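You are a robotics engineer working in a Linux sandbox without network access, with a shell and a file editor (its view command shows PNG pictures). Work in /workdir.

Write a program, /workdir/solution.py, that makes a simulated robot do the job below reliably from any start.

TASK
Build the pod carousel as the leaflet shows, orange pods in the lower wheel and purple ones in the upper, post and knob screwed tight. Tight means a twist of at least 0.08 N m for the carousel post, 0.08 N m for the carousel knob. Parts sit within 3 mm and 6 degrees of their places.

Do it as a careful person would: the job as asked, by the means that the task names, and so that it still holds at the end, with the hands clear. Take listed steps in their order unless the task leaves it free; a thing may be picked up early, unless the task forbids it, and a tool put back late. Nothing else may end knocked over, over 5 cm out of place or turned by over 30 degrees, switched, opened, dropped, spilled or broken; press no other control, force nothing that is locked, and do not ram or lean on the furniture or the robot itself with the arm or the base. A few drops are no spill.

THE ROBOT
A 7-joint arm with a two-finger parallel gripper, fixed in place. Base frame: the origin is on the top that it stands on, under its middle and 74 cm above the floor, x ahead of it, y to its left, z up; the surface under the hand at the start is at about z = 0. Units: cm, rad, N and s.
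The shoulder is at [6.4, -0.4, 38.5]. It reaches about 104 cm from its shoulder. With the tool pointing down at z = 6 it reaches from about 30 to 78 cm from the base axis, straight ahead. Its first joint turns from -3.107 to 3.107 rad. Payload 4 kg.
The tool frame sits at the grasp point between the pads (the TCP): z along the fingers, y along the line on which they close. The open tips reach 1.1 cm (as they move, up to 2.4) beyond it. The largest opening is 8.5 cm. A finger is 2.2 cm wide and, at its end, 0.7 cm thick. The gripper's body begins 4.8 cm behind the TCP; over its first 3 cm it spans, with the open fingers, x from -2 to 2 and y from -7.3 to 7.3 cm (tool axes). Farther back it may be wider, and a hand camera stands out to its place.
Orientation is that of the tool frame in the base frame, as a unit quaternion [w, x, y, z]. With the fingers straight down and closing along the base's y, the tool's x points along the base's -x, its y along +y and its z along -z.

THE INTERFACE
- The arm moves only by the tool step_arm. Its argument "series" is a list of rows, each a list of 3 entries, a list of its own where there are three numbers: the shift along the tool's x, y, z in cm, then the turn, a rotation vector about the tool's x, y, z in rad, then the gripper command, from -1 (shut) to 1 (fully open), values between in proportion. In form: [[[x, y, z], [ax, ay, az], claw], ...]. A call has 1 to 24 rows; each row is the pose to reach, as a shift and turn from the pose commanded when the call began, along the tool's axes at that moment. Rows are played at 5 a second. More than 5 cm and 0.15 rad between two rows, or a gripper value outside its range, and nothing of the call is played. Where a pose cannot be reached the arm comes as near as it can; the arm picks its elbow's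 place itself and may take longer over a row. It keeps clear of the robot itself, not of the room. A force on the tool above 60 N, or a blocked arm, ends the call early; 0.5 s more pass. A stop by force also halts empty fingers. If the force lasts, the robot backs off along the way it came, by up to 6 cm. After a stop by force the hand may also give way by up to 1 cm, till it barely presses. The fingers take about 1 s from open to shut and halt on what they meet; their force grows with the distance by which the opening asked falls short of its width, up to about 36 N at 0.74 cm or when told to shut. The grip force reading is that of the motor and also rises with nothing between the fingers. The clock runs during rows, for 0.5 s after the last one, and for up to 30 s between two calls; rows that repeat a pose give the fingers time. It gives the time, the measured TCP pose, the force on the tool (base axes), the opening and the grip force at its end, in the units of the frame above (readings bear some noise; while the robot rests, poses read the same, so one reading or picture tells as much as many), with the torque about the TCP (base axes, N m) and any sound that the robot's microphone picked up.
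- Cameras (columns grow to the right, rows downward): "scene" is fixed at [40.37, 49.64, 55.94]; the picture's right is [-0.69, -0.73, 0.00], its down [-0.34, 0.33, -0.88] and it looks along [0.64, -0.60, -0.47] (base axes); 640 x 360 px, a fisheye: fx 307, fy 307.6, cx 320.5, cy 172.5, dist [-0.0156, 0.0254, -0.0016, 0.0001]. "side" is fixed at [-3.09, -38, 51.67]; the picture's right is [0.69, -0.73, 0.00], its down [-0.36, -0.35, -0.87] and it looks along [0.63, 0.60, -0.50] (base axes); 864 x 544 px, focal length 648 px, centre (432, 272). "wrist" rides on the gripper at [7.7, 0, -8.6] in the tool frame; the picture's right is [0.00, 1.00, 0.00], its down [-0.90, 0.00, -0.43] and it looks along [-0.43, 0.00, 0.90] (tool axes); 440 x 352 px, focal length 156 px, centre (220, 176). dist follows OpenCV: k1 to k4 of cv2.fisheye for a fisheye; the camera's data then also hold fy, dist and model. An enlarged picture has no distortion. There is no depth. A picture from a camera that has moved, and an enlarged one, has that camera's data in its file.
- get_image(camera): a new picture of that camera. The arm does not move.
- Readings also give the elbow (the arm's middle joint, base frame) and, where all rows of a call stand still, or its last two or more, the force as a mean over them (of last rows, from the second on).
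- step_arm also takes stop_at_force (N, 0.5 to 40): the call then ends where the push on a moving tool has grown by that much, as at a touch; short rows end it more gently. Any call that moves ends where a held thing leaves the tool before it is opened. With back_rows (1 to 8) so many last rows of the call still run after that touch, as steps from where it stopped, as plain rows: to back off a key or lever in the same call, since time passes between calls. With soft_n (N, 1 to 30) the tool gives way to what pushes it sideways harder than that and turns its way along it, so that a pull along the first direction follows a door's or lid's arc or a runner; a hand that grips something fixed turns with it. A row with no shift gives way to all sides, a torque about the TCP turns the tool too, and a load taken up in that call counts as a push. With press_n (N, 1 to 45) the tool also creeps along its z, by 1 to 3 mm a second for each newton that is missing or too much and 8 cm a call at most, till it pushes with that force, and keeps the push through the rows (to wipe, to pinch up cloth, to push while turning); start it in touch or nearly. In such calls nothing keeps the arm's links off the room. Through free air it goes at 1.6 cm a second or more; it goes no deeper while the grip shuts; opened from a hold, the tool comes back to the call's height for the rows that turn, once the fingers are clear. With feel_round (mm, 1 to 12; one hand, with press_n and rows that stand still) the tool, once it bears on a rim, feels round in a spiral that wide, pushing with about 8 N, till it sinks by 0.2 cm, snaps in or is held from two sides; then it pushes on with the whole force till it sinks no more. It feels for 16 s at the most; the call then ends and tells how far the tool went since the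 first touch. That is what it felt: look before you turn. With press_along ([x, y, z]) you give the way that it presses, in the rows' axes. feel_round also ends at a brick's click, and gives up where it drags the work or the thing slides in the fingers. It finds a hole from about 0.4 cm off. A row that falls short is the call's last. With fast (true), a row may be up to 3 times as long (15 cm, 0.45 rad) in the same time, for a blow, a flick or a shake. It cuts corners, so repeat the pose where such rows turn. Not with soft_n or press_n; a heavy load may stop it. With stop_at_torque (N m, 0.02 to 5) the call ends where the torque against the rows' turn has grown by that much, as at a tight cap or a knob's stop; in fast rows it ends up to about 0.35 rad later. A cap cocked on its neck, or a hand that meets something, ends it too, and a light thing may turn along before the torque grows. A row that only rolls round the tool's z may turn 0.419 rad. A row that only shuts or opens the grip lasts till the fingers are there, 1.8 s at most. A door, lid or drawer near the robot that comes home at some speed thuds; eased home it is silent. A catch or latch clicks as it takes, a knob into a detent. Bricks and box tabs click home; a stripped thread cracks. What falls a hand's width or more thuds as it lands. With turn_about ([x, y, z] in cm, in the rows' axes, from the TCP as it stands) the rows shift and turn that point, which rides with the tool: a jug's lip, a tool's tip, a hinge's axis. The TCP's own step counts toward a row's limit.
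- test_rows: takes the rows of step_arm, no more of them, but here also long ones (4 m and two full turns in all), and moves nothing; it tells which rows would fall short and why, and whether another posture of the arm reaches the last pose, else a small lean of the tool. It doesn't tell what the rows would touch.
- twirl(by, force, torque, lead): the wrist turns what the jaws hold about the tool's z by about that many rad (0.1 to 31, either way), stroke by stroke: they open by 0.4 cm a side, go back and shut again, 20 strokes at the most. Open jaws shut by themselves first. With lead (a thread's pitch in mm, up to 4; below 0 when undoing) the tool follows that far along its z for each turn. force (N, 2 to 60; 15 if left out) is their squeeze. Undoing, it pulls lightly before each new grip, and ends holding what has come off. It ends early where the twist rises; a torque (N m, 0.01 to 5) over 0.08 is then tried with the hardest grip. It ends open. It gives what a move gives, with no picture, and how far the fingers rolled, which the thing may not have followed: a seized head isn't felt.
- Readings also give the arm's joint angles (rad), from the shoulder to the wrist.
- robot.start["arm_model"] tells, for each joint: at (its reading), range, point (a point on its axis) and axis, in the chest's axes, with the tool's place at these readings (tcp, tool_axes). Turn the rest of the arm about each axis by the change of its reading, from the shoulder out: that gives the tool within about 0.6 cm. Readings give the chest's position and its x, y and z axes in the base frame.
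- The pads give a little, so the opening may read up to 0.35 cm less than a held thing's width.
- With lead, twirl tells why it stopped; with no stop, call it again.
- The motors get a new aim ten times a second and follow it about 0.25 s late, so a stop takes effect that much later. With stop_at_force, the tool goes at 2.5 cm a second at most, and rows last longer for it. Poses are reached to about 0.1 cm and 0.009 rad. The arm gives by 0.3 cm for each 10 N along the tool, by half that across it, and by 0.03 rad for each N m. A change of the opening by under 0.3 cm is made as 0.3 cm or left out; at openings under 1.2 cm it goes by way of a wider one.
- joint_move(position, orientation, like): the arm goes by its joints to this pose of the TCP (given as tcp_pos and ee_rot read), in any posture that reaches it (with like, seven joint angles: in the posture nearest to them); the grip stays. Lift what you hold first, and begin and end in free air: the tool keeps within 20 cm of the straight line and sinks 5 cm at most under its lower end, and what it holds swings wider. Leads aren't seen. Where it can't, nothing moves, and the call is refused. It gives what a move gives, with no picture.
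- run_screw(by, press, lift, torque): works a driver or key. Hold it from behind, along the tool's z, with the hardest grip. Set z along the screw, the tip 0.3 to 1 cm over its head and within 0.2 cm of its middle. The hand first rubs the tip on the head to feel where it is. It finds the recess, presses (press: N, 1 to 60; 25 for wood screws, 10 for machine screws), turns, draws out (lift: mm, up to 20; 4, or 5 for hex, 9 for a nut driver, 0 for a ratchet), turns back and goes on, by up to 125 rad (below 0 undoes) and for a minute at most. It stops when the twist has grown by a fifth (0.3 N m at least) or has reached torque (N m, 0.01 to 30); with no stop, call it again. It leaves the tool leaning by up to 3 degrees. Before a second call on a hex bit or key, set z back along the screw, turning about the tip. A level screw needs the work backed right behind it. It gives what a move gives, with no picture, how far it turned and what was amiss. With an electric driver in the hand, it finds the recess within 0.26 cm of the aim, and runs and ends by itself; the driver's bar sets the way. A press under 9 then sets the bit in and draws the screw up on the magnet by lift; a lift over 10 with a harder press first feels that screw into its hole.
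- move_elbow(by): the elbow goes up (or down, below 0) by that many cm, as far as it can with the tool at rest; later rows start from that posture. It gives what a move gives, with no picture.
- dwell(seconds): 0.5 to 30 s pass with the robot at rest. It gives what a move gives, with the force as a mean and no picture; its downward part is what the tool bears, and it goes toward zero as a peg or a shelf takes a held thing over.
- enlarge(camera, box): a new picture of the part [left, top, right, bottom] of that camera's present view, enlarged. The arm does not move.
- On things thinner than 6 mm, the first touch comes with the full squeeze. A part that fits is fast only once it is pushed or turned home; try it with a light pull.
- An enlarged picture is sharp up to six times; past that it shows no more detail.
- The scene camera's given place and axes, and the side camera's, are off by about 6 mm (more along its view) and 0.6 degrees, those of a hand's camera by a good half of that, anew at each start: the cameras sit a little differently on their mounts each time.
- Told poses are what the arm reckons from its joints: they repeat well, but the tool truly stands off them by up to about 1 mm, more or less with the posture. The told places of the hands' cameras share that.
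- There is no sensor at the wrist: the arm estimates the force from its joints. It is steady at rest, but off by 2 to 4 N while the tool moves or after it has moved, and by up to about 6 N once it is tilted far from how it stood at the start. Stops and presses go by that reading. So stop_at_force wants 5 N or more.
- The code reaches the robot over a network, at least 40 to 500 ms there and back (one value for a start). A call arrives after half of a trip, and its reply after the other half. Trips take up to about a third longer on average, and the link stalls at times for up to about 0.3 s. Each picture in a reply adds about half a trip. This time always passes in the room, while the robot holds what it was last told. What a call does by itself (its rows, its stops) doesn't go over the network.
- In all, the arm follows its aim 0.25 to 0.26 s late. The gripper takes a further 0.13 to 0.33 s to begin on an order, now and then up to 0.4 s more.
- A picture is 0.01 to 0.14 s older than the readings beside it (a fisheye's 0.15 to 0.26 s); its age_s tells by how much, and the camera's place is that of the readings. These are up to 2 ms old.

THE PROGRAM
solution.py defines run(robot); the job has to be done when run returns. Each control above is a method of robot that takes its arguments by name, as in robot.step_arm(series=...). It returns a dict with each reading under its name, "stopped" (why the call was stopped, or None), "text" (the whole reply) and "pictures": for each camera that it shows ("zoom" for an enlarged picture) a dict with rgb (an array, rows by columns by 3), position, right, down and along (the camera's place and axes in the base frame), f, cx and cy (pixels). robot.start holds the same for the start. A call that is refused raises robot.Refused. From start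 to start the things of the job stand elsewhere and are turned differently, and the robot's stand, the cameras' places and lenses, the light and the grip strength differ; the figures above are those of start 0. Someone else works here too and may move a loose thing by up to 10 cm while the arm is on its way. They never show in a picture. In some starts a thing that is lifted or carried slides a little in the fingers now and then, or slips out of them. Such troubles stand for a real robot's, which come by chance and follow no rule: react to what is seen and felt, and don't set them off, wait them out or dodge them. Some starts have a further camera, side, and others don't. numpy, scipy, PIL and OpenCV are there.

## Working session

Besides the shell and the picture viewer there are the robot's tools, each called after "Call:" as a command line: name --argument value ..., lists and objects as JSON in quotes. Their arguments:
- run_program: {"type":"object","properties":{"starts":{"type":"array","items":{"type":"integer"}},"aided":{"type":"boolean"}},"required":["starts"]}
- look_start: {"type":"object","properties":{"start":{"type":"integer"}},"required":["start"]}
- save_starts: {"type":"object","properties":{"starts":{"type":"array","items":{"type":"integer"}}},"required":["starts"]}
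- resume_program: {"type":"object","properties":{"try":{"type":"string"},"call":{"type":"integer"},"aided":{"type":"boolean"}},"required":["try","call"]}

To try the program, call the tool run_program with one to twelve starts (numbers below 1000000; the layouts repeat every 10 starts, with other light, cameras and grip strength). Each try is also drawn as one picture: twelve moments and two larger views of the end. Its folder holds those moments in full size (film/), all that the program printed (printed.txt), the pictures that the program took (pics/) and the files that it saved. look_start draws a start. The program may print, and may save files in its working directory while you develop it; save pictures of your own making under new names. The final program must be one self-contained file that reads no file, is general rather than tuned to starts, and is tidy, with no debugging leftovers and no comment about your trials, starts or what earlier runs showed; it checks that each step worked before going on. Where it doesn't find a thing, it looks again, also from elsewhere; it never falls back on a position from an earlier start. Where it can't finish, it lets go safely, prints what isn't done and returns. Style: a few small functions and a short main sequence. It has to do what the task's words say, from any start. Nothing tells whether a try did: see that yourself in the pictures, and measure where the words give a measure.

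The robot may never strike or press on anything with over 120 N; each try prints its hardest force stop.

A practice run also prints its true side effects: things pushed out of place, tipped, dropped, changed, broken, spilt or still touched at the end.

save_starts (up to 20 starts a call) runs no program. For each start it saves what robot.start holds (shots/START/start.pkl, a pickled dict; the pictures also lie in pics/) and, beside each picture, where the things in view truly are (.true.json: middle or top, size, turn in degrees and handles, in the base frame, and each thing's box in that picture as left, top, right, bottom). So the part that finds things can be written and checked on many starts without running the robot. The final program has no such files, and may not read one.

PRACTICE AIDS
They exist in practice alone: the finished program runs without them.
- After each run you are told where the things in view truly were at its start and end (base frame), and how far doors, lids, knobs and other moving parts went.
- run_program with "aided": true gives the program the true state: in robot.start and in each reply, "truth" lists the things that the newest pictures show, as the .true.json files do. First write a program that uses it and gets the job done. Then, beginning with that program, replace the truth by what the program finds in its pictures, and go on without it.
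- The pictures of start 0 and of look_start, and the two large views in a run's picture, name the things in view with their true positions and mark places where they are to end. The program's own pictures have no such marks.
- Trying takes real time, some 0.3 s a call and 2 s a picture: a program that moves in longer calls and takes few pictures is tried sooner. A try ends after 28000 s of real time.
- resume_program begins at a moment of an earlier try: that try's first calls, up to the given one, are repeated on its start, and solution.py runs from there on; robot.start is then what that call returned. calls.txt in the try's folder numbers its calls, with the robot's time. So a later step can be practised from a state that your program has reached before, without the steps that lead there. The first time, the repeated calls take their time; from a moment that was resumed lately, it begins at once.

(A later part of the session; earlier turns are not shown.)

```bash
cd /workdir && cat src/a_geom.py src/b_see.py
```

```text
"""Builds the pod carousel, finding its parts with the wrist camera. Lengths are in cm, angles in rad."""
from collections import Counter
from contextlib import suppress
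from dataclasses import dataclass, replace
from functools import lru_cache
from itertools import product

import cv2
import numpy as np
from numpy.linalg import inv, norm
from scipy.ndimage import binary_fill_holes, map_coordinates
from scipy.optimize import least_squares, minimize
from scipy.spatial import KDTree
from scipy.spatial.transform import Rotation

X, Y, Z = np.eye(3)
DEG = np.pi / 180


class GiveUp(Exception):
    """The job cannot go on."""


class Retry(Exception):
    """A step went wrong and has to begin again."""


# ---------------------------------------------------------------- poses (4 x 4 matrices, also in stacks)

def shift(v):
    v = np.asarray(v, float)
    pose = np.tile(np.eye(4), v.shape[:-1] + (1, 1))
    pose[..., :3, 3] = v
    return pose


def turn(axis, angle=1.0):
    v = np.asarray(angle, float)[..., None] * axis
    pose = shift(0 * v)
    pose[..., :3, :3] = Rotation.from_rotvec(v.reshape(-1, 3)).as_matrix().reshape(v.shape + (3,))
    return pose


def up(height):
    return shift(np.asarray(height, float)[..., None] * Z)


def carry(pose, points):
    return np.asarray(points) @ pose[..., :3, :3].swapaxes(-1, -2) + pose[..., None, :3, 3]


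def place_of(pose):
    return pose[..., :3, 3]


def rotvec(pose):
    return Rotation.from_matrix(pose[:3, :3]).as_rotvec()


def heading(v):
    return np.arctan2(v[..., 1], v[..., 0])


def circle(count):
    angle = np.arange(count) * 2 * np.pi / count
    return np.stack([np.cos(angle), np.sin(angle), 0 * angle], 1)


# ---------------------------------------------------------------- the parts

class Shape:
    """A part made of turned bodies, each given by its section as (radius, height) corners, anticlockwise.

    rests: the tilts in degrees at which it can lie, the usual one first.
    grip: how far up its axis it is held and how wide it is there. grip_over: the same when it stands on its head.
    least: how well it has to match a picture to count as seen.
    """

    def __init__(self, name, colour, section, rests=(0,), grip=None, grip_over=None, least=0.33, cup=None):
        self.name, self.colour, self.rests, self.grip, self.grip_over = name, colour, rests, grip, grip_over or grip
        bodies = [(np.zeros(3), section)] + [(at, cup) for at in (CUPS if cup else ())]
        self.height, self.least = max(z for _, z in section), least
        self.cones = np.array([[*at[:2], *a, *b] for at, s in bodies for a, b in zip(s, s[1:] + s[:1]) if a[0] + b[0]])
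        rims = [self.rim(at, *corners) for at, s in bodies for corners in zip(s[-1:] + s, s, s[1:] + s[:1]) if corners[1][0]]
        self.rims = [np.concatenate(column) for column in zip(*rims)]
        self.pieces = [np.vstack([[x, y, 0] + r * circle(20) + z * Z for r, z in ((r0, z0), (r1, z1))])
                       for x, y, r0, z0, r1, z1 in self.cones if z1 > z0]
        self.pieces += [box((0, 3), (-0.5, 0.5), (0, 0.8)) @ turn(Z, k * 90 * DEG)[:3, :3] for k in range(4 if cup else 0)]
        self.hull = np.vstack(self.pieces)
        self.radius = norm(self.hull[:, :2], axis=1).max()

    @staticmethod
    def rim(at, before, corner, after):
        """Points round a corner of the section, their tangents, the normals on both sides and whether it is sharp."""
        ring = circle(max(16, int(30 * corner[0])))
        sides = [np.subtract(b, a) / norm(np.subtract(b, a)) for a, b in ((before, corner), (corner, after))]
        sharp = np.full(len(ring), sides[0] @ sides[1] < 0.8)
        return (at + corner[0] * ring + corner[1] * Z, np.cross(Z, ring), *(dz * ring - dr * Z for dr, dz in sides), sharp)

    def outline(self, eye):
        """Points and tangents of the edges that face an eye, all in the part's frame."""
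        points, tangents, first, second, sharp = self.rims
        front = [((eye - points) * normal).sum(1) > 0 for normal in (first, second)]
        shown = (front[0] != front[1]) | (sharp & front[0])
        points, tangents = [points[shown]], [tangents[shown]]
        for x, y, r0, z0, r1, z1 in self.cones:
            v = eye - [x, y, z0]
            cosine = ((z1 - z0) * r0 + (r1 - r0) * v[2]) / ((z1 - z0) * norm(v[:2]) + 1e-9)
            if z1 > z0 and abs(cosine) < 1:
                count = int(np.ceil(np.hypot(r1 - r0, z1 - z0) / 0.2))
                for angle in heading(v) + np.arccos(cosine) * np.array([-1, 1]):
                    out = np.cos(angle) * X + np.sin(angle) * Y
                    side = (r1 - r0) * out + (z1 - z0) * Z
                    points.append([x, y, z0] + r0 * out + np.outer((np.arange(count) + 0.5) / count, side))
                    tangents.append(np.tile(side / norm(side), (count, 1)))
        return np.vstack(points), np.vstack(tangents)

    def hides(self, points, eye):
        """Which of the points the part hides from an eye, all in the part's frame."""
        x, y, r0, z0, r1, z1 = self.cones.T[:, None]
        way = (eye - points) / norm(eye - points, axis=1, keepdims=True)
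        px, py, pz, dx, dy, dz = (column[:, None] for column in (*points.T, *way.T))
        px, py, pz, dr, dh = px - x, py - y, pz - z0, r1 - r0, z1 - z0 + 1e-4
        radius, growth = r0 - 0.02 * np.sign(z1 - z0) + pz * dr / dh, dz * dr / dh
        a, b, c = dx * dx + dy * dy - growth ** 2, px * dx + py * dy - radius * growth, px * px + py * py - radius ** 2
        with np.errstate(invalid='ignore', divide='ignore'):
            far = (np.sqrt(b * b - a * c) * np.array([-1, 1])[:, None, None] - b) / a
            along = (pz + far * dz) / dh
            return ((far > 0.1) & (along > 0) & (along < 1)).any((0, 2))


def box(*spans):
    return np.array(list(product(*spans)), float)


def pillar(x, y, radius, height):
    return np.vstack([[x, y, z] + radius * circle(24) for z in (0, height)])


def tube(radius, height):
    return [(0.74, 0), (radius, 0), (radius, height), (0.74, height)]


def pod(name, colour):
    section = [(0, 0), (1.82, 0), (2.28, 4.32), (2.52, 4.32), (2.52, 4.42), (0, 4.42)]
    return Shape(name, colour, section, (0, 82, 180), (3.7, 4.8), (3.2, 4.55), least=0.42)


CUPS = 5.5 * circle(4)
FOOT = Shape('foot', 'black', [(0, 0), (5.8, 0), (6, 0.3), (6, 1), (1.6, 1.85), (0.4, 1.85), (0.4, 2.8), (0, 2.8)])
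POST = Shape('post', 'grey', [(0, 0), (1.48, 0), (1.48, 1.4), (0.69, 1.4), (0.69, 11.77), (0.51, 12.1), (0.26, 12.1),
                              (0.26, 13.1), (0, 13.1)], (94, 0), (9, 1.4))
BEARING = Shape('bearing', 'brass', tube(1.88, 1.2), (0,), (0.6, 3.8))
WHEEL = Shape('wheel', 'green', tube(1.39, 2.4), (0,), (1.8, 2.8),
              cup=[(0, 0), (2.44, 0), (2.6, 1.62), (2.29, 1.62), (2.1, 0.37), (0, 0.37)])
SLEEVE = Shape('sleeve', 'grey', tube(1.3, 4.4), (0, 90), (2.8, 2.6))
KNOB = Shape('knob', 'black', [(0, 0), (1, 0), (1, 1.2), (0.83, 1.83), (0.83, 2.6), (1.68, 3.13), (1.68, 4.24), (1.41, 4.8),
                               (0, 4.8)], (78, 0, 180), (3.7, 3.4))
PODS = ORANGE, PURPLE = pod('orange pod', 'orange'), pod('purple pod', 'purple')
SHAPES = [FOOT, POST, BEARING, WHEEL, SLEEVE, KNOB, ORANGE, PURPLE]
CAROUSEL = Shape('carousel', None, [(0, 0), (8.1, 0), (8.1, 16), (0, 16)])
LEAFLET = np.array([(-21, 15, 26.4), (-21, 0, 0.4), (21, 0, 0.4), (21, 15, 26.4)])
STAND = box((-21, 21), (0, 19.5), [0])
PLATE = ((-9, 12.1), (-13, 21.7), (6.8, 10))   # the robot's base plate, which overhangs the table


@dataclass(eq=False)
class Thing:
    """A part at a pose. blur: the cm to a pixel where it was last seen. askew: whether it lies on more than the table."""
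    shape: Shape
    pose: np.ndarray
    match: float = 0.0
    blur: float = 9.0
    askew: bool = False

    def point(self, height):
        return carry(self.pose, [height * Z])[0]

    @property
    def middle(self):
        return self.point(self.shape.height / 2)

    @property
    def lying(self):
        return abs(self.pose[2, 2]) < 0.7

    @property
    def grip(self):
        return self.shape.grip if self.pose[2, 2] > -0.7 else self.shape.grip_over

    @property
    def pieces(self):
        return [carry(self.pose, piece) for piece in self.shape.pieces]

    def hides(self, points, eye):
        back = inv(self.pose)
        return self.shape.hides(carry(back, points), carry(back, [eye])[0])


def resting(shape, tilt, yaw, xy):
    """The part lying on the table, its middle over xy. A pod on its side sinks a little, as its rim gives."""
    pose, sink = turn(Z, yaw) @ turn(Y, tilt * DEG) @ up(-shape.height / 2), 0.1 * (shape in PODS and tilt % 180 > 0)
    return Thing(shape, shift([*xy[:2], -carry(pose, shape.hull)[:, 2].min() - sink]) @ pose)


# ---------------------------------------------------------------- the hand

LENS = shift([7.7, 0, -8.6]) @ turn(Y, -25.58 * DEG) @ turn(Z, 90 * DEG)
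FOCAL, WIDE, HIGH = 156, 440, 352


def tip(opening):
    """How far the finger tips reach beyond the TCP."""
    return np.sqrt(5.75 ** 2 - (opening / 2 - 0.55) ** 2) - 3.3


def hand_boxes(opening):
    """The fingers, their links and the palm as spans along the tool's axes."""
    h, t = opening / 2, tip(opening)
    finger = [((-1.1, 1.1), (h, h + 0.7), (t - 3.75, t)), ((-0.8, 0.8), (h + 0.7, h + 1.35), (t - 3.75, t - 0.7)),
              ((-1.4, 1.4), (h, h + 3.2), (t - 5.5, t - 3.4)), ((-1.9, 1.9), (h, 6.3 + opening / 8.5), (-9, t - 5)),
              ((-1.9, 1.9), (0.6 * h, h), (-9, t - 5.6))]
    return [(x, (side * y[0], side * y[1]), z) for side in (-1, 1) for x, y, z in finger] + [((-1.9, 1.9), (-3.7, 3.7), (-9.3, -4.8))]


def skin(spans, spacing):
    """Points on the surface of a box."""
    lines = [np.linspace(a, b, int(np.ceil(abs(b - a) / spacing)) + 1) for a, b in spans]
    points = box(*lines)
    return points[np.isclose(points[..., None], spans).any((1, 2))]


@lru_cache(None)
def hand_points(opening):
    """Points on the whole hand, with its cameras and the wrist."""
    fittings = [((-5.5, -3.3), (-1.7, 1.7), (-12.2, -8.7)), ((3.5, 9.8), (-1.4, 1.4), (-12, -8.6)),
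                ((3.5, 7.8), (-4.4, 4.4), (-17, -14.2))]
    wrist = [(3.8 if z > -25 else 5) * circle(16) + z * Z for z in np.arange(-9.4, -36, -1.8)]
    return np.vstack([skin(spans, 0.75 if spans[0][1] < 1.2 else 1.4) for spans in hand_boxes(opening) + fittings] + wrist)


def pointing(yaw, lean):
    """The tool with its fingers down, then leant by lean toward yaw, the side that its camera is on."""
    return turn(Z, yaw) @ turn(Y, -np.asarray(lean)) @ turn(X, np.pi)


# ---------------------------------------------------------------- the arm's joints, with the elbow up

SHOULDER, UPPER_ARM, FOREARM, HAND = np.array([6.0, 0, 38.5]), 42.08, 31.43, 30.95


def joints(tool):
    wrist = place_of(tool) - HAND * tool[..., :3, 2] - SHOULDER
    elbow = np.arccos(np.clip(((wrist ** 2).sum(-1) - UPPER_ARM ** 2 - FOREARM ** 2) / (2 * UPPER_ARM * FOREARM), -1, 1))
    shoulder = (np.arctan2(norm(wrist[..., :2], axis=-1), wrist[..., 2])
                - np.arctan2(FOREARM * np.sin(elbow), UPPER_ARM + FOREARM * np.cos(elbow)))
    rest = turn(Y, -shoulder - elbow) @ turn(Z, -heading(wrist)) @ tool @ turn(Z, np.pi)
    side = np.where(rest[..., 0, 2] < 0, -1, 1)
    return np.stack([heading(wrist), shoulder, 0 * elbow, elbow, -np.arctan2(side * rest[..., 1, 2], side * rest[..., 0, 2]),
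                     side * np.arccos(rest[..., 2, 2].clip(-1, 1)), -np.arctan2(side * rest[..., 2, 1], -side * rest[..., 2, 0])], -1)


def tool_at(q):
    q = np.moveaxis(q, -1, 0)
    return (shift(SHOULDER) @ turn(Z, q[0]) @ turn(Y, q[1]) @ up(UPPER_ARM) @ turn(Z, -q[2]) @ turn(Y, q[3]) @ up(FOREARM)
            @ turn(Z, -q[4]) @ turn(Y, q[5]) @ turn(Z, np.pi - q[6]) @ up(HAND))


def strain(tools, rise):
    """The cost of moving straight up by rise from these poses: it grows near limits and the wrist's dead point."""
    heights = np.linspace(0, rise, int(rise / 3) + 2)
    q = joints(up(heights)[:, None] @ tools)
    spare = np.min([q[..., 3] - 0.3, 2.48 - q[..., 3], abs(q[..., 5]) - 0.3, 1.97 - abs(q[..., 5]), 2.1 - q[..., 1],
                    1.75 - q[..., 0], 2.9 + q[..., 0]], (0, 1))
    twist = np.interp(abs(q[..., 6]).max(0), [2.6, 2.85, np.pi], [0, 1, 5])
    smooth = abs(np.diff(np.unwrap(q, axis=0), axis=0)).max((0, 2)) < 0.4
    return np.where(smooth & (spare > 0), 4 * np.maximum(0.25 - spare, 0) + twist, np.inf)


# ---------------------------------------------------------------- pictures

class View:
    """A wrist picture with its camera's pose, as logarithms of brightness, red over green and green over blue."""

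    def __init__(self, picture, tool, opening, mount=np.eye(4), datum=np.eye(4)):
        self.told = shift(picture['position'])
        self.told[:3, :3] = np.transpose([picture['right'], picture['down'], picture['along']])
        self.focal, self.centre = picture['f'], np.array([picture['cx'], picture['cy']]) - 0.5
        self.tool, self.opening, self.camera = tool, opening, datum @ self.told @ mount
        logs = np.log(cv2.GaussianBlur(picture['rgb'].astype(np.float32), (0, 0), 0.7) + 4)
        self.image = np.dstack([logs.mean(2), logs[..., 0] - logs[..., 1], logs[..., 1] - logs[..., 2]])
        self.size = self.image.shape[:2]
        self.slopes = {}

    @property
    def eye(self):
        return place_of(self.camera)

    def project(self, points):
        v = carry(inv(self.camera), points)
        return self.centre + self.focal * v[..., :2] / np.maximum(v[..., 2:], 0.3)

    def on_level(self, pixel, z):
        ray = self.camera[:3, :3] @ [*(pixel - self.centre), self.focal]
        return self.eye + ray * (z - self.eye[2]) / min(ray[2], -1e-3)

    def inside(self, pixels, margin=2):
        return ((pixels > margin) & (pixels < np.array(self.size[::-1]) - 1 - margin)).all(-1)

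    def paint(self, pieces, grow=0):
        """The pixels that these convex pieces cover."""
        mask = np.zeros(self.size, np.uint8)
        for piece in pieces:
            ahead = piece[(piece - self.eye) @ self.camera[:3, 2] > 0.5]
            if len(ahead):
                corners = np.clip(self.project(ahead), -3000, 3000) * 16
                cv2.fillConvexPoly(mask, cv2.convexHull(corners.astype(np.int32)), 1, cv2.LINE_8, 4)
        return widen(mask, grow)

    def hand_mask(self):
        return self.paint([carry(self.tool, box(*spans)) for spans in hand_boxes(self.opening)], 0.045 * self.focal)

    def behind_robot(self, points):
        back = inv(self.tool)
        return (behind(carry(back, points), carry(back, [self.eye])[0], hand_boxes(self.opening))
                | behind(points, self.eye, [PLATE]))

    def edge(self, pixels, normals, blur):
        """From 0 to 1: how plain a step in colour lies across the normals at these pixels."""
        if blur not in self.slopes:
            smooth = cv2.GaussianBlur(self.image * np.float32([1, 2.5, 2]), (0, 0), blur)
            self.slopes[blur] = [cv2.Sobel(smooth, -1, k, 1 - k, scale=(blur + 0.5) / 3.2) for k in (1, 0)]
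        pixels = pixels.astype(np.float32)
        change = sum(cv2.remap(slope, pixels, None, cv2.INTER_LINEAR) * normals[:, k, None].astype(np.float32)
                     for k, slope in enumerate(self.slopes[blur]))
        step = np.sqrt(np.einsum('ijk,ijk->ij', change, change))
        return step / (step + 0.6)


def behind(points, eye, boxes):
    """Which of the points the boxes hide from an eye."""
    points = points[:, None, :, None]
    with np.errstate(invalid='ignore', divide='ignore'):
        cuts = (np.array(boxes) - points) / (eye[:, None] - points)
    return (np.maximum(cuts.min(3).max(2), 0) < np.minimum(cuts.max(3).min(2), 1)).any(1)


def disc(radius):
    return cv2.getStructuringElement(cv2.MORPH_ELLIPSE, (2 * int(round(radius)) + 1,) * 2)


def widen(mask, pixels):
    return cv2.dilate(mask.astype(np.uint8), disc(pixels)) > 0


def across(ways):
    return ways[:, ::-1] * [1, -1] / (norm(ways, axis=1, keepdims=True) + 1e-12)


def visible_edges(view, things, others=()):
    """The things' edge points that the view shows, their normals in the picture, and their share of all edge points."""
    points, ahead = [], []
    for thing in things:
        at, tangent = thing.shape.outline(carry(inv(thing.pose), [view.eye])[0])
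        points.append(carry(thing.pose, at))
        ahead.append(carry(thing.pose, at + 0.01 * tangent))
    some = slice(None, None, sum(map(len, points)) // 500 + 1)
    points, ahead = np.vstack(points)[some], np.vstack(ahead)[some]
    own = ~np.any([thing.hides(points, view.eye) for thing in things], 0)
    points, ahead = points[own], ahead[own]
    pixels = view.project(points)
    shown = view.inside(pixels) & ~view.behind_robot(points)
    for other in others:
        shown &= ~other.hides(points, view.eye)
    return points[shown], across((view.project(ahead) - pixels)[shown]), shown.sum() / max(len(shown), 1)


def fit(view, things, slack, others=(), axes=np.eye(4)):
    """Moves the things, as one body, onto the view's edges. Returns how well they then match.

    slack: how far they may be off, as three shifts and three turns along the axes.
    """
    random = np.random.default_rng(0)
    slack = np.array(slack, float)
    spread = np.diag(slack)
    for _ in range(5):
        points, normals, _ = visible_edges(view, things, others)
        if len(points) < 20:
            return 0.0
        frame = shift(things[0].middle - place_of(axes)) @ axes
        pixels = view.project(points)
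        nudges = frame @ shift(np.eye(6, 3) * 1e-4) @ turn(np.eye(6, 3, -3) * 1e-4) @ inv(frame)
        motion = (view.project(carry(nudges, points)) - pixels) / 1e-4
        best = np.zeros(6)
        for _ in range(3):
            tries = best + random.standard_normal((200, 6)) @ spread
            moves = np.tensordot(tries, motion, 1)
            reach = (moves * normals).sum(2).std(0).mean()
            blur = 2.0 ** np.clip(np.round(np.log2(reach / 2 + 1e-6)), 0, 3)
            elite = tries[np.argsort(-view.edge(pixels + moves, normals, blur).mean(1))[:30]]
            best = elite.mean(0)
            spread = np.linalg.cholesky(0.8 * np.cov(elite.T) + 0.2 * spread.T @ spread + 1e-14 * np.eye(6)).T
        for thing in things:
            thing.pose = frame @ shift(best[:3]) @ turn(best[3:]) @ inv(frame) @ thing.pose
    return match(view, things, others)


def match(view, things, others=()):
    """From 0 to 1: how well the things' edges lie on those of the view."""
    points, normals, _ = visible_edges(view, things, others)
    if len(points) < 20:
        return 0.0
    gap = max(2.0, 0.09 * view.focal / norm(things[0].middle - view.eye))
    before, at, after = view.edge(view.project(points) + np.multiply.outer([-gap, 0, gap], normals), normals, 1.0)
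    return float(np.mean((at > 0.1) & (at > before) & (at > after)) + at.mean() + np.percentile(at, 25)) / 3
```

```bash
cd /workdir && cat src/c_find.py src/d_room.py
```

```text
# ---------------------------------------------------------------- finding things

def tints(view, wood):
    """For each colour of the parts, how far each pixel leans toward it: about 0 on the table, 1 on such a part."""
    smooth = cv2.GaussianBlur(view.image, (0, 0), 0.7)
    red, yellow = smooth[..., 1] - wood[0], smooth[..., 2] - wood[1]
    grey, warm = -red / 0.26 - yellow / 0.48, red / 0.4 + yellow
    return {'grey': grey, 'black': grey, 'orange': warm, 'brass': warm,
            'green': np.minimum(-red / 0.4, (yellow - red) / 0.28), 'purple': np.minimum(red - yellow, -yellow) / 0.55}


def has_colour(view, thing, wood, tint):
    """Whether the thing's place in the view has its colour, and the surroundings have not."""
    scale = view.focal / norm(thing.middle - view.eye)
    mask = view.paint(thing.pieces)
    around = widen(mask, scale) & ~widen(mask, 0.3 * scale)
    light, red, yellow = np.median(view.image[mask], 0) - [np.median(view.image[around, 0]), *wood]
    inner, outer = (np.percentile(tint[thing.shape.colour][area], share) for area, share in ((mask, 80), (around, 70)))
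    shade = {'orange': red > 0.42 * yellow, 'brass': red < 0.42 * yellow, 'black': light < -0.45, 'grey': light > -0.75}
    return outer < 0.55 and inner - outer > 0.45 and shade.get(thing.shape.colour, True)


def blobs(mask, least):
    count, labels, stats, _ = cv2.connectedComponentsWithStats(mask.astype(np.uint8))
    return [labels == k for k in range(1, count) if stats[k, cv2.CC_STAT_AREA] >= least]


def long_axis(blob):
    """The blob's centre and the direction in which it is longest."""
    pixels = np.argwhere(blob)[:, ::-1]
    return pixels.mean(0), np.linalg.eigh(np.cov(pixels.T))[1][:, 1]


def splits(blob, masks, least):
    """The blob and then, in case it is made of things that touch, its halves and what the masks leave of it by then."""
    yield blob
    centre, main = long_axis(blob)
    side = (np.indices(blob.shape[::-1]).T - centre) @ main > 0
    yield from blobs(blob & side, least) + blobs(blob & ~side, least)
    if np.any([mask[blob] for mask in masks]):
        yield from blobs(blob & ~np.any(masks, 0), least)


def guesses(view, blob, shape, tilt):
    """The two likeliest ways in which the part, at this tilt, could lie so as to make the blob."""
    centre, main = long_axis(blob)
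    yaw = heading(view.on_level(centre + main, 1) - view.on_level(centre, 1))
    turns = range(0, 90, 10) if shape is WHEEL else range(0, 360, 180 if shape is POST else 30) if tilt % 180 else [0]
    shares = (0.3, 0.4, 0.5, 0.6) if shape is POST else (0.6,) if len(turns) > 1 else (0.4, 0.6, 0.8, 1)
    found = []
    for extra, share in product(turns, shares):
        thing = resting(shape, tilt, yaw + extra * DEG, (0, 0))
        anchor = thing.point((1 - share if tilt == 180 else share) * shape.height)
        thing.pose = shift(view.on_level(centre, anchor[2]) - anchor) @ thing.pose
        scale = view.focal / norm(thing.middle - view.eye)
        mask = view.paint(thing.pieces)
        if scale < (1.8 if shape is FOOT else 4) or not (0.15 if shape.colour == 'grey' else 0.3) < blob.sum() / (mask.sum() + 1) < 1.6:
            break
        if widen(mask, 0.6 * scale)[blob].mean() > 0.85:
            points, normals, share_seen = visible_edges(view, [thing])
            if share_seen > 0.85:
                found.append((view.edge(view.project(points)[None], normals, 2.0).mean(), extra, thing))
    found.sort(key=lambda guess: -guess[0])
    return [thing for _, _, thing in found[:1] + [guess for guess in found if guess[1] != found[0][1]][:1]]


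def settle(view, thing, slack, others=()):
    """Fits a thing along the table and in its turn, or in every way if it lies askew. Returns how well it matches."""
    sight = thing.middle - view.eye
    if thing.askew:
        slacks, axes = (1, 1, 4, 0.5, 0.5, 0.5), turn(Z, heading(sight)) @ turn(Y, np.arccos(sight[2] / norm(sight)))
    else:
        spin = 2 / thing.shape.height if thing.lying else 0.25 * (thing.shape is WHEEL)
        slacks, axes = (2.5 if thing.lying and thing.shape is POST else 1, 1, 0, 0, 0, spin), turn(Z, heading(thing.pose[:3, 2]))
    thing.match, thing.blur = fit(view, [thing], np.multiply(slack, slacks), others, axes), norm(sight) / view.focal
    return thing.match


def explain(view, blob, wanted, wood, tint):
    """The one of the wanted parts that makes the blob best, if any does."""
    fits = [thing for shape, tilt in wanted for thing in guesses(view, blob, shape, tilt)
            if settle(view, thing, 0.3) > 0.25 and settle(view, thing, 0.1) > shape.least
            and view.paint(thing.pieces, 3)[blob].mean() > 0.8 and has_colour(view, thing, wood, tint)]
    return max(fits, key=lambda thing: thing.match, default=None)


def detect(view, wood, hidden, known, shapes, upset=()):
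    """Parts of these shapes in the view, apart from known ones and hidden pixels. Upset shapes may lie in any way."""
    tint = tints(view, wood)
    plain = (tint['green'] < 0.5) & (tint['purple'] < 0.5)
    dark = view.image[..., 0] < np.median(view.image[..., 0]) - 0.5
    seeds = [(tint['green'] > 0.5, ['green']), (tint['purple'] > 0.5, ['purple']), (tint['brass'] > 0.6, ['orange', 'brass']),
             (plain & dark & (tint['grey'] > 0.5), ['black']), (plain & (tint['grey'] > 0.7), ['black', 'grey']),
             (plain & (tint['grey'] > 0.35), ['grey'])]
    scale = view.focal / view.eye[2]
    masks, least, found = [view.paint(thing.pieces, 0.4 * scale) for thing in known], max(15, 1.2 * scale ** 2), []
    for seed, colours in seeds:
        wanted = [(shape, tilt) for shape in shapes if shape.colour in colours
                  for tilt in shape.rests[:None if shape in upset else 1]]
        seed = cv2.morphologyEx((seed & ~hidden).astype(np.uint8), cv2.MORPH_CLOSE, np.ones((3, 3)))
        for whole in blobs(seed if blobs(seed, 30000) else binary_fill_holes(seed), least):
            around = widen(whole, 1.2 * scale) & ~widen(whole, 0.4 * scale) & ~hidden
            if (tint['grey'][around] < 0.55).sum() <= 0.45 * around.sum():
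                continue
            for blob in splits(whole, masks, least) if any(shape in upset for shape, _ in wanted) else [whole]:
                if all(mask[blob].mean() < 0.85 for mask in masks) and (thing := explain(view, blob, wanted, wood, tint)):
                    found.append(thing)
                    masks.append(view.paint(thing.pieces, 0.4 * scale))
    return found


def strays(view, wood, shape, known):
    """Blobs of a pod's colour that lie against known things, but that none of these accounts for."""
    scale, tint = view.focal / view.eye[2], tints(view, wood)[shape.colour]
    alike = [thing for thing in known if thing.shape is shape or (thing.shape, shape) == (BEARING, ORANGE)]
    seed = binary_fill_holes(tint > (1.05 if shape is ORANGE else 0.6)) & ~view.paint([piece for thing in alike for piece in thing.pieces], 0.3 * scale)
    near = view.paint([piece for thing in known for piece in thing.pieces], 0.5 * scale)
    seed = cv2.morphologyEx(seed.astype(np.uint8), cv2.MORPH_OPEN, disc(0.4 * scale))
    return [blob for blob in blobs(seed, 5 * scale ** 2) if near[blob].any() and blob.sum() < 150 * scale ** 2]


def askew_guesses(view, blob, shape, others):
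    """Ways in which a pod could lie at some height, so as to make the blob where the others do not hide it, best first."""
    centre, hidden = long_axis(blob)[0], view.paint([piece for thing in others for piece in thing.pieces]) | view.hand_mask()
    worth, found = np.pad(np.where(blob, 1, np.where(hidden, -0.2, -1)).astype(np.float32)[::4, ::4], 8), []
    for level, tilt in product((2.1, 4.5, 7.5, 11, 14.5), (0, 45, 82, 110, 145, 180)):
        for yaw in range(0, 360, 20) if tilt % 180 else [0]:
            pose = shift(view.on_level(centre, level)) @ turn(Z, yaw * DEG) @ turn(Y, tilt * DEG) @ up(-2.4)
            mask = view.paint(Thing(shape, pose).pieces)[::4, ::4].astype(np.float32)
            _, overlap, _, step = cv2.minMaxLoc(cv2.matchTemplate(worth, mask, cv2.TM_CCORR))
            move = view.on_level(centre + 4 * np.subtract(step, 8), level) - view.on_level(centre, level)
            found.append(Thing(shape, shift(move) @ pose, overlap, askew=True))
    return sorted(found, key=lambda thing: -thing.match)


def explain_askew(view, blob, shape, others):
    """The pod that makes the blob, if it may be half hidden and lie in any way, also on top of other things."""
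    fits = []
    for thing in askew_guesses(view, blob, shape, others)[:24]:
        if settle(view, thing, 0.25, others) > 0.3 and settle(view, thing, 0.08, others) > shape.least:
            for tilt in shape.rests:
                rest = resting(shape, tilt, heading(thing.pose[:3, 2]), view.on_level(view.project([thing.middle])[0], 2.15))
                if norm(rest.middle - thing.middle) < 1.5 and norm(rest.pose[:3, 2] - thing.pose[:3, 2]) < 0.2:
                    thing = rest if settle(view, rest, 0.1, others) > thing.match - 0.08 else thing
            shown = view.paint(thing.pieces, 3)[blob].mean() > 0.9 and visible_edges(view, [thing], others)[2] > 0.55
            if shown and thing.middle[2] > 1.9:
                fits.append(thing)
    return max(fits, key=lambda thing: thing.match, default=None)


# ---------------------------------------------------------------- what stands where

REACH, FINE = 125, 4
GROUND = box(np.arange(-REACH, REACH) + 0.5, np.arange(-REACH, REACH) + 0.5, [0])
TALL = np.where(norm(GROUND, axis=1) < 52, 28, 70)
BASE = [skin(PLATE, 3), pillar(0, 0, 12.1, 1.3), pillar(0, 0, 8.5, 7)]
ROBOT = BASE + [pillar(6, 0, 6.5, 70), pillar(-5.5, 17, 4, 90)]


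def as_map(values):
    return values.reshape(2 * REACH, -1).astype(np.uint8)


class Room:
    """The carousel so far, the loose parts, and which squares of the table have been seen bare.

    doubted: sightings that did not hold. missed: parts as they were before they went. fallen: those still to look after.
    upset: the shapes that may lie otherwise than usual. eyes: the places from which the table has been searched.
    """

    def __init__(self, stack, wood, leaflets=()):
        self.stack, self.wood, self.leaflets = stack, wood, leaflets
        self.loose, self.doubted, self.missed, self.fallen, self.eyes, self.upset = [], [], [], [], [], set()
        self.oddness, self.weight = np.ones(len(GROUND)), np.full(len(GROUND), 1e-9)
        self.table = self.floor = np.zeros(len(GROUND), bool)

    def see(self, view):
        """Takes in a picture: forgets what has gone, adds what is new and marks the bare table."""
        scale = view.focal / view.eye[2]
        pieces = [piece for thing in self.stack for piece in thing.pieces]
        tint = tints(view, self.wood)
        odd = np.max([tint['grey'], tint['green'], tint['purple'], tint['brass'] - 0.3], 0)
        base = view.paint(BASE, 0.3 * scale) & (np.maximum(tint['purple'], tint['brass']) < 0.5)
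        hidden = view.hand_mask() | view.paint(pieces, 0.6 * scale) | base
        for thing in list(self.loose):
            mask = view.paint(thing.pieces)
            if mask.sum() > 60 and view.inside(view.project(np.vstack(thing.pieces))).all() and not hidden[mask].any():
                if np.mean(odd[mask] > 0.4) < 0.05:
                    self.loose.remove(thing)
                    self.missed.append(thing)
        sharp = [thing for thing in self.loose if thing.blur < 1.3 * norm(thing.middle - view.eye) / view.focal]
        for thing in detect(view, self.wood, hidden, sharp + self.doubted, SHAPES[1:], self.upset):
            self.add(thing)
        covered = view.paint([piece for thing in self.loose + self.stack for piece in thing.pieces], 0.6 * scale)
        hidden |= view.paint([carry(pose, np.vstack([LEAFLET, STAND])) for pose in self.leaflets], 0.4 * scale)
        pixels = view.project(GROUND)
        near = np.flatnonzero(view.inside(pixels) & (norm(GROUND - view.eye, axis=1) < 2.2 * view.eye[2]))
        column, row = pixels[near].round().astype(int).T
        weight = view.eye[2] ** 2 / norm(GROUND[near] - view.eye, axis=1) ** 4 * np.where(covered, 0.01, ~hidden)[row, column]
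        self.weight[near] += weight
        self.oddness[near] += (np.where(covered, 0.2, odd.clip(0, 1))[row, column] - self.oddness[near]) * weight / self.weight[near]

    def add(self, thing):
        rivals = [old for old in self.loose if norm(old.middle - thing.middle) < (5 if old.shape is thing.shape is POST else 3)]
        if all(thing.match > old.match - 0.1 * (old.shape is thing.shape) for old in rivals):
            self.loose = [old for old in self.loose if old not in rivals] + [thing]
            under = KDTree(np.vstack(thing.pieces) * [1, 1, 0]).query(GROUND, distance_upper_bound=3)[0] < 3
            self.oddness[under] = np.minimum(self.oddness[under], 0.2)

    def note_fall(self, part):
        self.upset.add(part.shape)
        self.missed.append(part)
        self.fallen.append(part)

    def like(self, part):
        """The loose things of the part's shape at the part's place."""
        return [thing for thing in self.loose if thing.shape is part.shape and norm(thing.middle - part.middle) < 2.5]

    def mapped(self, views):
        """Takes in views all round; outlines the table and, beyond its edge near the robot, the floor, where no wall stands."""
        for view in views:
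            self.see(view)
        distance = norm(GROUND, axis=1)
        wood = cv2.morphologyEx(as_map((self.oddness < 0.22) & (distance > 22)), cv2.MORPH_OPEN, disc(2))
        bare, tiled = np.any(blobs(wood, 150), 0).ravel(), (self.oddness > 0.25) & (self.oddness < 0.85)
        beyond = (GROUND @ circle(180).T).astype(np.float32)
        beyond -= beyond[bare].max(0)
        length = np.minimum((beyond[bare] > -4).sum(0), (abs(beyond[tiled] - 2) < 2).sum(0))
        front = np.argmax(length * (beyond[distance.argmin()] > -35))
        self.table = beyond.max(1) < 1
        self.floor = (beyond[:, front] > -1) & (beyond[:, [front - 45, front - 135]].max(1) < 0)
        return self

    def find_leaflet(self, views):
        """Finds the leaflet near the foot: roughly by its lower edge on the map, then by its outline in the views."""
        def oddness(xs, ys):
            cells = carry(poses, box(xs, ys, [0]))[..., :2] + REACH - 0.5
            return map_coordinates(self.oddness.reshape(2 * REACH, -1), np.moveaxis(cells, -1, 0), order=1).mean(-1)

        def outline(x, blur):
            pose, corners = rough @ shift([*x[:2], 0]) @ turn(Z, x[2] * DEG), LEAFLET
            points, ahead = (carry(pose, np.linspace(corners[:-1], corners[1:], 50)[part].reshape(-1, 3))
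                             for part in (np.s_[:-1], np.s_[1:]))
            steps = []
            for view in views:
                pixels = view.project(points)
                way, shown = view.project(ahead) - pixels, view.inside(pixels) & ~view.behind_robot(points)
                if shown.any():
                    steps.extend(view.edge(pixels[None, shown], across(way[shown]), blur)[0])
            return np.mean(steps or 0)

        odd, front = as_map(self.oddness > 0.45), np.linspace(-20, 20, 9)
        border = (widen(odd, 1) & widen(1 - odd, 1)).ravel() & (norm(GROUND - self.stack[0].middle, axis=1) < 38)
        poses = (shift(GROUND[border])[:, None] @ turn(Z, np.arange(0, 360, 3) * DEG)).reshape(-1, 4, 4)
        ends = [oddness([20 * s, 18.5 * s], [1.2, 2]) - oddness([22.3 * s, 24 * s], [0.4, 1.4]) for s in (-1, 1)]
        rough, x = poses[np.min([oddness(front, [1.2, 3]) - oddness(front, [-0.5, -2]), *ends], 0).argmax()], np.zeros(3)
        for blur in (4.0, 2.0, 1.0):
            start = {'initial_simplex': x + 0.2 * blur * np.eye(4, 3), 'maxfev': 40}
            x = minimize(lambda x: -outline(x, blur), x, method='Nelder-Mead', options=start).x
        return [rough @ shift([*x[:2], 0]) @ turn(Z, x[2] * DEG)] if outline(x, 1.0) > 0.42 else []

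    def relief(self, without=None, also=()):
        pieces = [piece for thing in [*self.loose, *self.stack, *also] if thing is not without for piece in thing.pieces]
        return Relief(ROBOT + pieces, self.leaflets, ((self.oddness > 0.45) | ~self.table) & ~self.floor)

    def clearings(self):
        """For each square of the table, the distance to anything but bare table."""
        return distances((self.oddness < 0.33) & (self.relief().at(GROUND, 1) == 0) & self.table & ~self.floor)


def distances(free):
    return cv2.distanceTransform(cv2.medianBlur(as_map(free), 3), cv2.DIST_L2, 5).ravel()


def tops(pieces):
    """A fine map of how high these convex pieces reach."""
    heights = np.zeros((2 * REACH * FINE,) * 2, np.float32)
    for piece in sorted(pieces, key=lambda piece: piece[:, 2].max()):
        corners = ((piece[:, 1::-1] + REACH) * FINE - 0.5) * 16
        cv2.fillConvexPoly(heights, cv2.convexHull(corners.astype(np.int32)), float(piece[:, 2].max()), cv2.LINE_8, 4)
    return heights


def lookup(heights, points):
    index = ((points[..., :2] + REACH) * FINE).astype(int).clip(0, len(heights) - 1)
    return heights[index[..., 0], index[..., 1]]


class Relief:
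    """Heights over the table, in layers: known things with three margins, and unknown ground with two."""

    def __init__(self, pieces, leaflets, odd):
        self.pieces, self.leaflets, heights = pieces, leaflets, tops(pieces)
        odd = cv2.medianBlur(as_map(odd & (self.to_leaflet(GROUND) > 2.2)), 3)
        odd[REACH - 14:REACH + 14, REACH - 15:REACH + 24] = 0
        large = cv2.morphologyEx(cv2.morphologyEx(odd, cv2.MORPH_CLOSE, disc(2)), cv2.MORPH_OPEN, disc(3))
        unknown = np.maximum(5 * odd, as_map(TALL) * large)
        self.maps = [cv2.dilate(heights, disc(margin * FINE)) for margin in (0, 0.5, 1.25)]
        self.maps += [cv2.dilate(unknown, disc(margin)).repeat(FINE, 0).repeat(FINE, 1) for margin in (0, 3)]

    def at(self, points, layer):
        return lookup(self.maps[layer], points)

    def sheltered(self, points):
        """Which points lie in the free space under something that overhangs."""
        floor = cv2.dilate(tops([piece for piece in self.pieces if piece[:, 2].min() < 3]), disc(0.3 * FINE))
        roof = 99 - cv2.dilate(tops([piece * [1, 1, -1] + 99 * Z for piece in self.pieces if piece[:, 2].min() >= 3]), disc(1.25 * FINE))
        return (lookup(floor, points) + 0.1 < points[..., 2]) & (points[..., 2] + 0.4 < lookup(roof, points) % 99)

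    def to_leaflet(self, points):
        """How far points are from the leaflet and its stand."""
        for pose in self.leaflets:
            x, y, z = np.moveaxis(carry(inv(pose), points), -1, 0)
            return np.max([abs(x) - 21, 0.5 * (z - 0.4) - 0.866 * y, z - 26.5, y - 19.5], 0)
        return np.full(points.shape[:-1], 99.0)

    def crowding(self, points):
        """For each set of points: infinite if it touches something known, else a cost for coming near things."""
        sunk = [self.at(points, layer) - points[..., 2] for layer in range(5)]
        cost = 1.5 * (sunk[1].max(-1) > -0.08) + 0.5 * (sunk[2].max(-1) > -0.08)
        cost += sum(weight * np.sqrt(np.maximum(depth, 0).sum(-1)) for weight, depth in zip((1.0, 0.07), sunk[3:]))
        cost += np.interp(self.to_leaflet(points).min(-1), [-2, 0, 1.5], [50, 3, 0], left=np.inf)
        return np.where(sunk[0].max(-1) > -0.08, np.inf, cost)

    def danger(self, points):
        """How many points in transit come into the space to be left round things; those that may touch count far more."""
        z, leaflet = points[..., 2], self.to_leaflet(points)
        near = (np.maximum(self.at(points, 2), self.at(points, 4)) + 1.2 > z) | (leaflet < 1.5)
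        return near.sum() + 30 * ((np.maximum(self.at(points, 0), self.at(points, 3)) > z) | (leaflet < 0)).sum()
```

```bash
cd /workdir && cat src/e_arm.py
```

```text
# ---------------------------------------------------------------- moving and looking

GLARE = np.log(185)
SLIDES = [(0, 0), (0.6, 0), (-0.6, 0), (0, 0.65), (0, -0.65)]


class Arm:
    """The robot, with the pose it was last told and the part it holds.

    mount: the camera's true pose in its told one. datum: the robot's frame in one whose z is 0 on the table.
    failed: poses that have led to nothing.
    """

    def __init__(self, robot, room):
        self.robot, self.room, self.held, self.claw, self.failed, self.surveyed = robot, room, None, 1.0, [], False
        self.mount = self.datum = np.eye(4)
        self.read(robot.start)
        self.aim = self.pose

    def read(self, reply):
        w, x, y, z = reply['ee_rot']
        self.pose = self.datum @ shift(reply['tcp_pos']) @ turn(Rotation.from_quat([x, y, z, w]).as_rotvec())
        self.q, self.opening, self.squeeze = np.array(reply['joint angles']), reply['opening'], reply['finger_force']

    def finish(self, reply, goal):
        """Takes in the reply to a move; tells whether the goal was reached."""
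        self.read(reply)
        arrived = not reply['stopped'] and close(goal, self.pose, 0.7, 0.05)
        self.aim = goal if arrived else self.pose
        slack = self.squeeze < 3 and self.opening < 4.25 * (self.claw + 1) + 0.1
        if self.held and ('left the tool' in reply['text'] or slack or self.opening < self.held.shape.grip_over[1] - 0.55):
            self.lose()
        return arrived

    def lose(self):
        part, self.held = self.load[0], None
        self.room.note_fall(part)
        raise Retry(f'the {part.shape.name} left the fingers')

    @property
    def load(self):
        return [Thing(self.held.shape, self.pose @ self.held.pose)] if self.held else []

    def body(self):
        """Points on the hand and on what it holds, wherever that may slide to, in the tool's frame."""
        hand = hand_points(round(self.opening, 1))
        if not self.held:
            return hand
        slides = up(tip(self.opening) - 0.5) @ turn(Y, [-0.3, 0, 0.3]) @ up(1.1 - tip(self.opening))
        holds = self.held.pose @ up([0, -3] if self.held.shape is POST else [0])
        return np.vstack([hand, carry(slides[:, None] @ holds, self.held.shape.hull[::2]).reshape(-1, 3)])

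    def line(self, goal, force=None, step=3.0):
        """Moves straight to a pose, stopping at a touch if a force is given; tells whether it got there."""
        start, way = self.aim, inv(self.aim) @ goal
        count = int(max(norm(place_of(way)) / step, norm(rotvec(way)) / 0.12)) + 1
        shares = np.arange(1, count + 1)[:24] / count
        rows = [[(place_of(way) * share).tolist(), (rotvec(way) * share).tolist(), self.claw] for share in shares]
        reply = self.robot.step_arm(series=rows, **({'stop_at_force': force} if force else {}))
        arrived = self.finish(reply, start @ shift(rows[-1][0]) @ turn(rows[-1][1]))
        if "on the row's line" in reply['text']:
            share = place_of(inv(start) @ self.pose) @ place_of(way) / (norm(place_of(way)) ** 2 + 1e-9)
            self.aim = start @ shift(place_of(way) * share) @ turn(rotvec(way) * share)
        return arrived and (count <= 24 or self.line(goal, force, step))

    def grip(self, opening):
        claw, self.claw = self.claw, float(np.clip(opening / 4.25 - 1, -1, 1))
        if claw != self.claw:
            self.finish(self.robot.step_arm(series=[[[0, 0, 0], [0, 0, 0], self.claw]] * 2), self.aim)

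    def swing(self, q, halvings=3):
        """Goes to a posture by the joints, in shorter moves if a long one is refused."""
        pose = tool_at(q)
        x, y, z, w = Rotation.from_matrix(pose[:3, :3]).as_quat().tolist()
        position = place_of(inv(self.datum) @ pose).tolist()
        try:
            reply = self.robot.joint_move(position=position, orientation=[w, x, y, z], like=q.tolist())
        except self.robot.Refused:
            if abs(q - self.q).max() > 0.25 and halvings:
                for posture in ((self.q + q) / 2, q):
                    self.swing(posture, halvings - 1)
            elif not self.line(pose):
                raise Retry('the arm found no way') from None
        else:
            if not self.finish(reply, pose) and reply['stopped']:
                raise Retry(f'the arm was stopped on its way ({reply["stopped"]})')

    def routes(self, goal):
        """Ways to a pose, the low and direct ones first: each is where to rise to and the postures to go by from there."""
        ends = []
        for level in range(0, 50, 2):
            start, end = lifted(self.aim, level), joints(lifted(goal, level))
            posture = self.q if start is self.aim else np.unwrap([self.q, joints(start)], axis=0)[1]
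            if not ends or abs(np.subtract(ends[-1][1:], [posture, end])).max() > 0.01:
                ends.append((start, posture, end))
                if self.held and (way := straight_chain(posture, end)) is not None:
                    yield start, way
                yield start, chain(posture, end)
        x, y, z, yaw, lean = np.random.default_rng(0).uniform([-25, -25, 20, -4, -0.6], [25, 25, 42, 4, 0.9], (250, 5)).T
        tools = shift(self.room.stack[0].middle + np.transpose([x, y, z])) @ pointing(yaw, lean)
        vias = joints(tools[strain(tools, 0) < 2])
        for via in sorted(vias, key=lambda via: norm(via - ends[0][1]) + norm(via - ends[0][2])):
            for start, posture, end in ends[len(ends) // 3::len(ends) // 2 + 1]:
                yield start, np.vstack([chain(posture, via), chain(via, end)[1:]])

    def route(self, goal):
        """The first way to a pose that clears everything, else the one that comes least near to things."""
        relief, body, options = self.room.relief(), self.body(), []
        for start, way in self.routes(goal):
            danger = relief.danger(carry(tool_at(np.linspace(way[:-1], way[1:], 9)[1:].reshape(-1, 7)[:-1]), body))
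            options.append((danger, start, way[1:]))
            if not danger:
                break
        return min(options, key=lambda option: option[0])[1:]

    def travel(self, goal):
        """Goes to a pose: up, across and down. A load is looked at before it goes down, and goes down gently."""
        self.failed.append(goal)
        if not close(self.aim, goal):
            start, postures = self.route(goal)
            if start is not self.aim:
                self.line(start)
            for q in postures:
                self.swing(q)
        above, gently = self.aim, self.held and not close(self.aim, goal, 3)
        if gently and self.check_hold() > 1:
            self.failed.pop()
            raise Retry(f'the {self.held.shape.name} slid in the fingers')
        if not close(above, goal, 0.01, 0.001) and not self.line(goal, 10 if gently else None):
            self.line(above)
            raise Retry('the arm fell short')
        self.failed.pop()

    def carry_to(self, goal):
        """Travels with a load; if the goal is high up, keeps the load low until it is close by."""
        relief, body, back = self.room.relief(), self.body(), place_of(self.aim - goal) * [1, 1, 0]
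        rise = carry(goal, body)[:, 2].min() - 6
        if rise > 4 and self.aim[2, 3] < goal[2, 3] - 4:
            for distance, angle in product((14, 17, 20, 24), (0, 25, -25, 50, -50)):
                stop = shift(carry(turn(Z, angle * DEG), [back])[0] * distance / (norm(back) + 0.1) - rise * Z) @ goal
                if distance < norm(back) - 3 and strain(stop[None], rise) < 2 and not relief.danger(carry(stop, body)):
                    self.travel(stop)
                    break
        self.travel(goal)

    def picture(self, frame=None):
        reply = self.robot.enlarge(camera='wrist', box=frame) if frame else self.robot.get_image(camera='wrist')
        return View(reply['pictures']['zoom' if frame else 'wrist'], self.pose, self.opening, self.mount, self.datum)

    def zoom(self, things, margin=1.2):
        """An enlarged picture of these things."""
        points = carry(inv(self.pose @ LENS @ self.mount), np.vstack([piece for thing in things for piece in thing.pieces]))
        size = np.array([WIDE, HIGH])
        pixels = (size / 2 + FOCAL * points[:, :2] / np.maximum(points[:, 2:], 1)).clip(0, size)
        low, high = pixels.min(0), pixels.max(0)
        half = size / 2 * np.clip(((high - low + 2 * margin * FOCAL / norm(points.mean(0))) / size).max(), 1 / 6, 0.99)
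        centre = np.clip((low + high) / 2, half, size - half)
        return self.picture([*(centre - half).tolist(), *(centre + half).tolist()])

    def measure_hold(self, margin, moves):
        """Looks whether the held part has made one of these moves (a swing and two slides); returns the best match."""
        def score(seen, axes, slack):
            edges = fit(view, [seen], slack, axes=axes) * min(visible_edges(view, [seen])[2] / 0.8, 1)
            mask = view.paint(seen.pieces)
            return edges - (foreign & mask).sum() / (mask.sum() + 1) - 0.04 * min(norm(seen.middle - believed.middle), 1)

        shape, believed, view = self.held.shape, self.load[0], self.zoom(self.load, margin)
        pod, axis, spin = shape in PODS, self.held.pose[:3, 2], 0.015 * (shape is WHEEL)
        own = binary_fill_holes(widen(tints(view, self.room.wood)[shape.colour] > 0.4, 3))
        foreign = pod & ~own & ~view.hand_mask() & (view.image[..., 0] < GLARE)
        axes = self.pose @ turn(Y, np.arctan2(axis[0], axis[2]))
        pinch = believed.point(shape.height) if pod else carry(self.pose, [(tip(self.opening) - 1.1) * Z])[0]
        pivot = shift(pinch - place_of(axes)) @ axes
        best = still = score(Thing(shape, believed.pose), axes, [0.03, 0.03, 0.03, 0, 0.003, spin])
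        for swing, sideways, along in moves:
            move = pivot @ turn(Y, swing) @ shift([sideways, 0, along]) @ inv(pivot)
            seen = Thing(shape, move @ believed.pose)
            if score(seen, move @ axes, [0.2, 0.04 + 0.06 * pod, 0.25, 0.04 * pod, 0.06, 2 * spin]) > 0.2:
                if (result := score(seen, move @ axes, [0.06, 0.02, 0.06, 0.015 * pod, 0.02, spin])) > max(best, still + 0.08):
                    best, self.held.pose = result, inv(self.pose) @ seen.pose
        return best

    def check_hold(self):
        """Measures how the held part sits in the fingers now; returns how far it has moved there."""
        hull, reach = self.held.shape.hull, self.held.shape.height // 3
        before = carry(self.held.pose, hull)
        if self.measure_hold(1.8, [(swing, *slide) for swing in (0, 0.2, -0.2) for slide in SLIDES]) < 0.47:
            self.measure_hold(3.5, box(np.linspace(-1.75, 1.75, 15), [0], 0.9 * np.arange(-reach, reach + 1)))
        return norm(carry(self.held.pose, hull) - before, axis=1).max()

    def effort(self, tools):
        """The cost of going to these poses: low for staying, high where the arm has failed before."""
        def near(pose, distance, angle):
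            return (norm(place_of(tools - pose), axis=1) < distance) & (norm((tools - pose)[:, :3, :3], axis=(1, 2)) < angle)

        way = norm((joints(tools) - self.q) * [1, 1, 1, 1, 1, 1, 0.5], axis=-1)
        return 0.25 * way + 2.5 * ~near(self.aim, 1.1, 0.11) + sum(4 * near(pose, 2, 0.4) for pose in self.failed)

    def look_at(self, point, eyes, distances=(21, 26, 32)):
        """Brings the camera safely over a point, on another side than the eyes used so far, and adds it to these."""
        options = box(np.arange(0, 360, 20) * DEG, np.array([0, 25, 50, -25]) * DEG, distances, np.array([-10, 8]) * DEG)
        yaw, lean, distance, inward = options.T
        aims = place_of(LENS) + distance[:, None] * (np.outer(np.cos(inward), Z) - np.outer(np.sin(inward), X))
        tools = shift(point) @ pointing(yaw, lean) @ shift(-aims)
        slant = (place_of(tools @ LENS) - point) / distance[:, None]
        cost = strain(tools, 0) + self.effort(tools) + 0.08 * distance + 4 * (1 - slant[:, 2])
        cost += sum(8 * behind(place_of(tools @ LENS), point * [1, 1, 0] + z * Z, [PLATE]) for z in (1, 3, 5))
        for eye in eyes:
            cost += 6 * (slant @ (eye - point) / norm(eye - point) > 0.95)
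        if self.held:
            cost += 2 * (inward > 0)
        relief, body = self.room.relief(), self.body()
        for tool in tools[np.argsort(cost)[:np.isfinite(cost).sum()]]:
            if not relief.danger(carry(tool, body) - 1.5 * Z):
                self.travel(tool)
                eyes.append(place_of(tool @ LENS))
                return True
        return False


def close(pose, other, distance=1.2, angle=0.15):
    way = inv(pose) @ other
    return norm(place_of(way)) < distance and norm(rotvec(way)) < angle


def lifted(pose, level):
    """The pose raised straight up toward a level, as far as the arm can follow."""
    for rise in np.arange(level - pose[2, 3], 0.5, -2):
        if np.isfinite(strain(pose[None], rise)[0]):
            return up(rise) @ pose
    return pose


def chain(start, end):
    """Postures from one to another, with the joints turning evenly."""
    return np.linspace(start, end, int(abs(end - start)[:6].max() / 0.8) + 2)


def straight_chain(start, end):
    """Postures from one to another that keep the tool on a straight line, if there are such."""
    tools = tool_at(np.linspace(start, end, int((abs(end - start) * [2, 2, 2, 2, 2, 2, 1]).max()) + 2))
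    tools[:, :3, 3] = np.linspace(*place_of(tools[[0, -1]]), len(tools))
    way = np.vstack([start, joints(tools[1:])])
    if np.isfinite(strain(tools[1:], 0)).all() and abs(np.diff(way, axis=0)).max() < 1.2:
        return way
```

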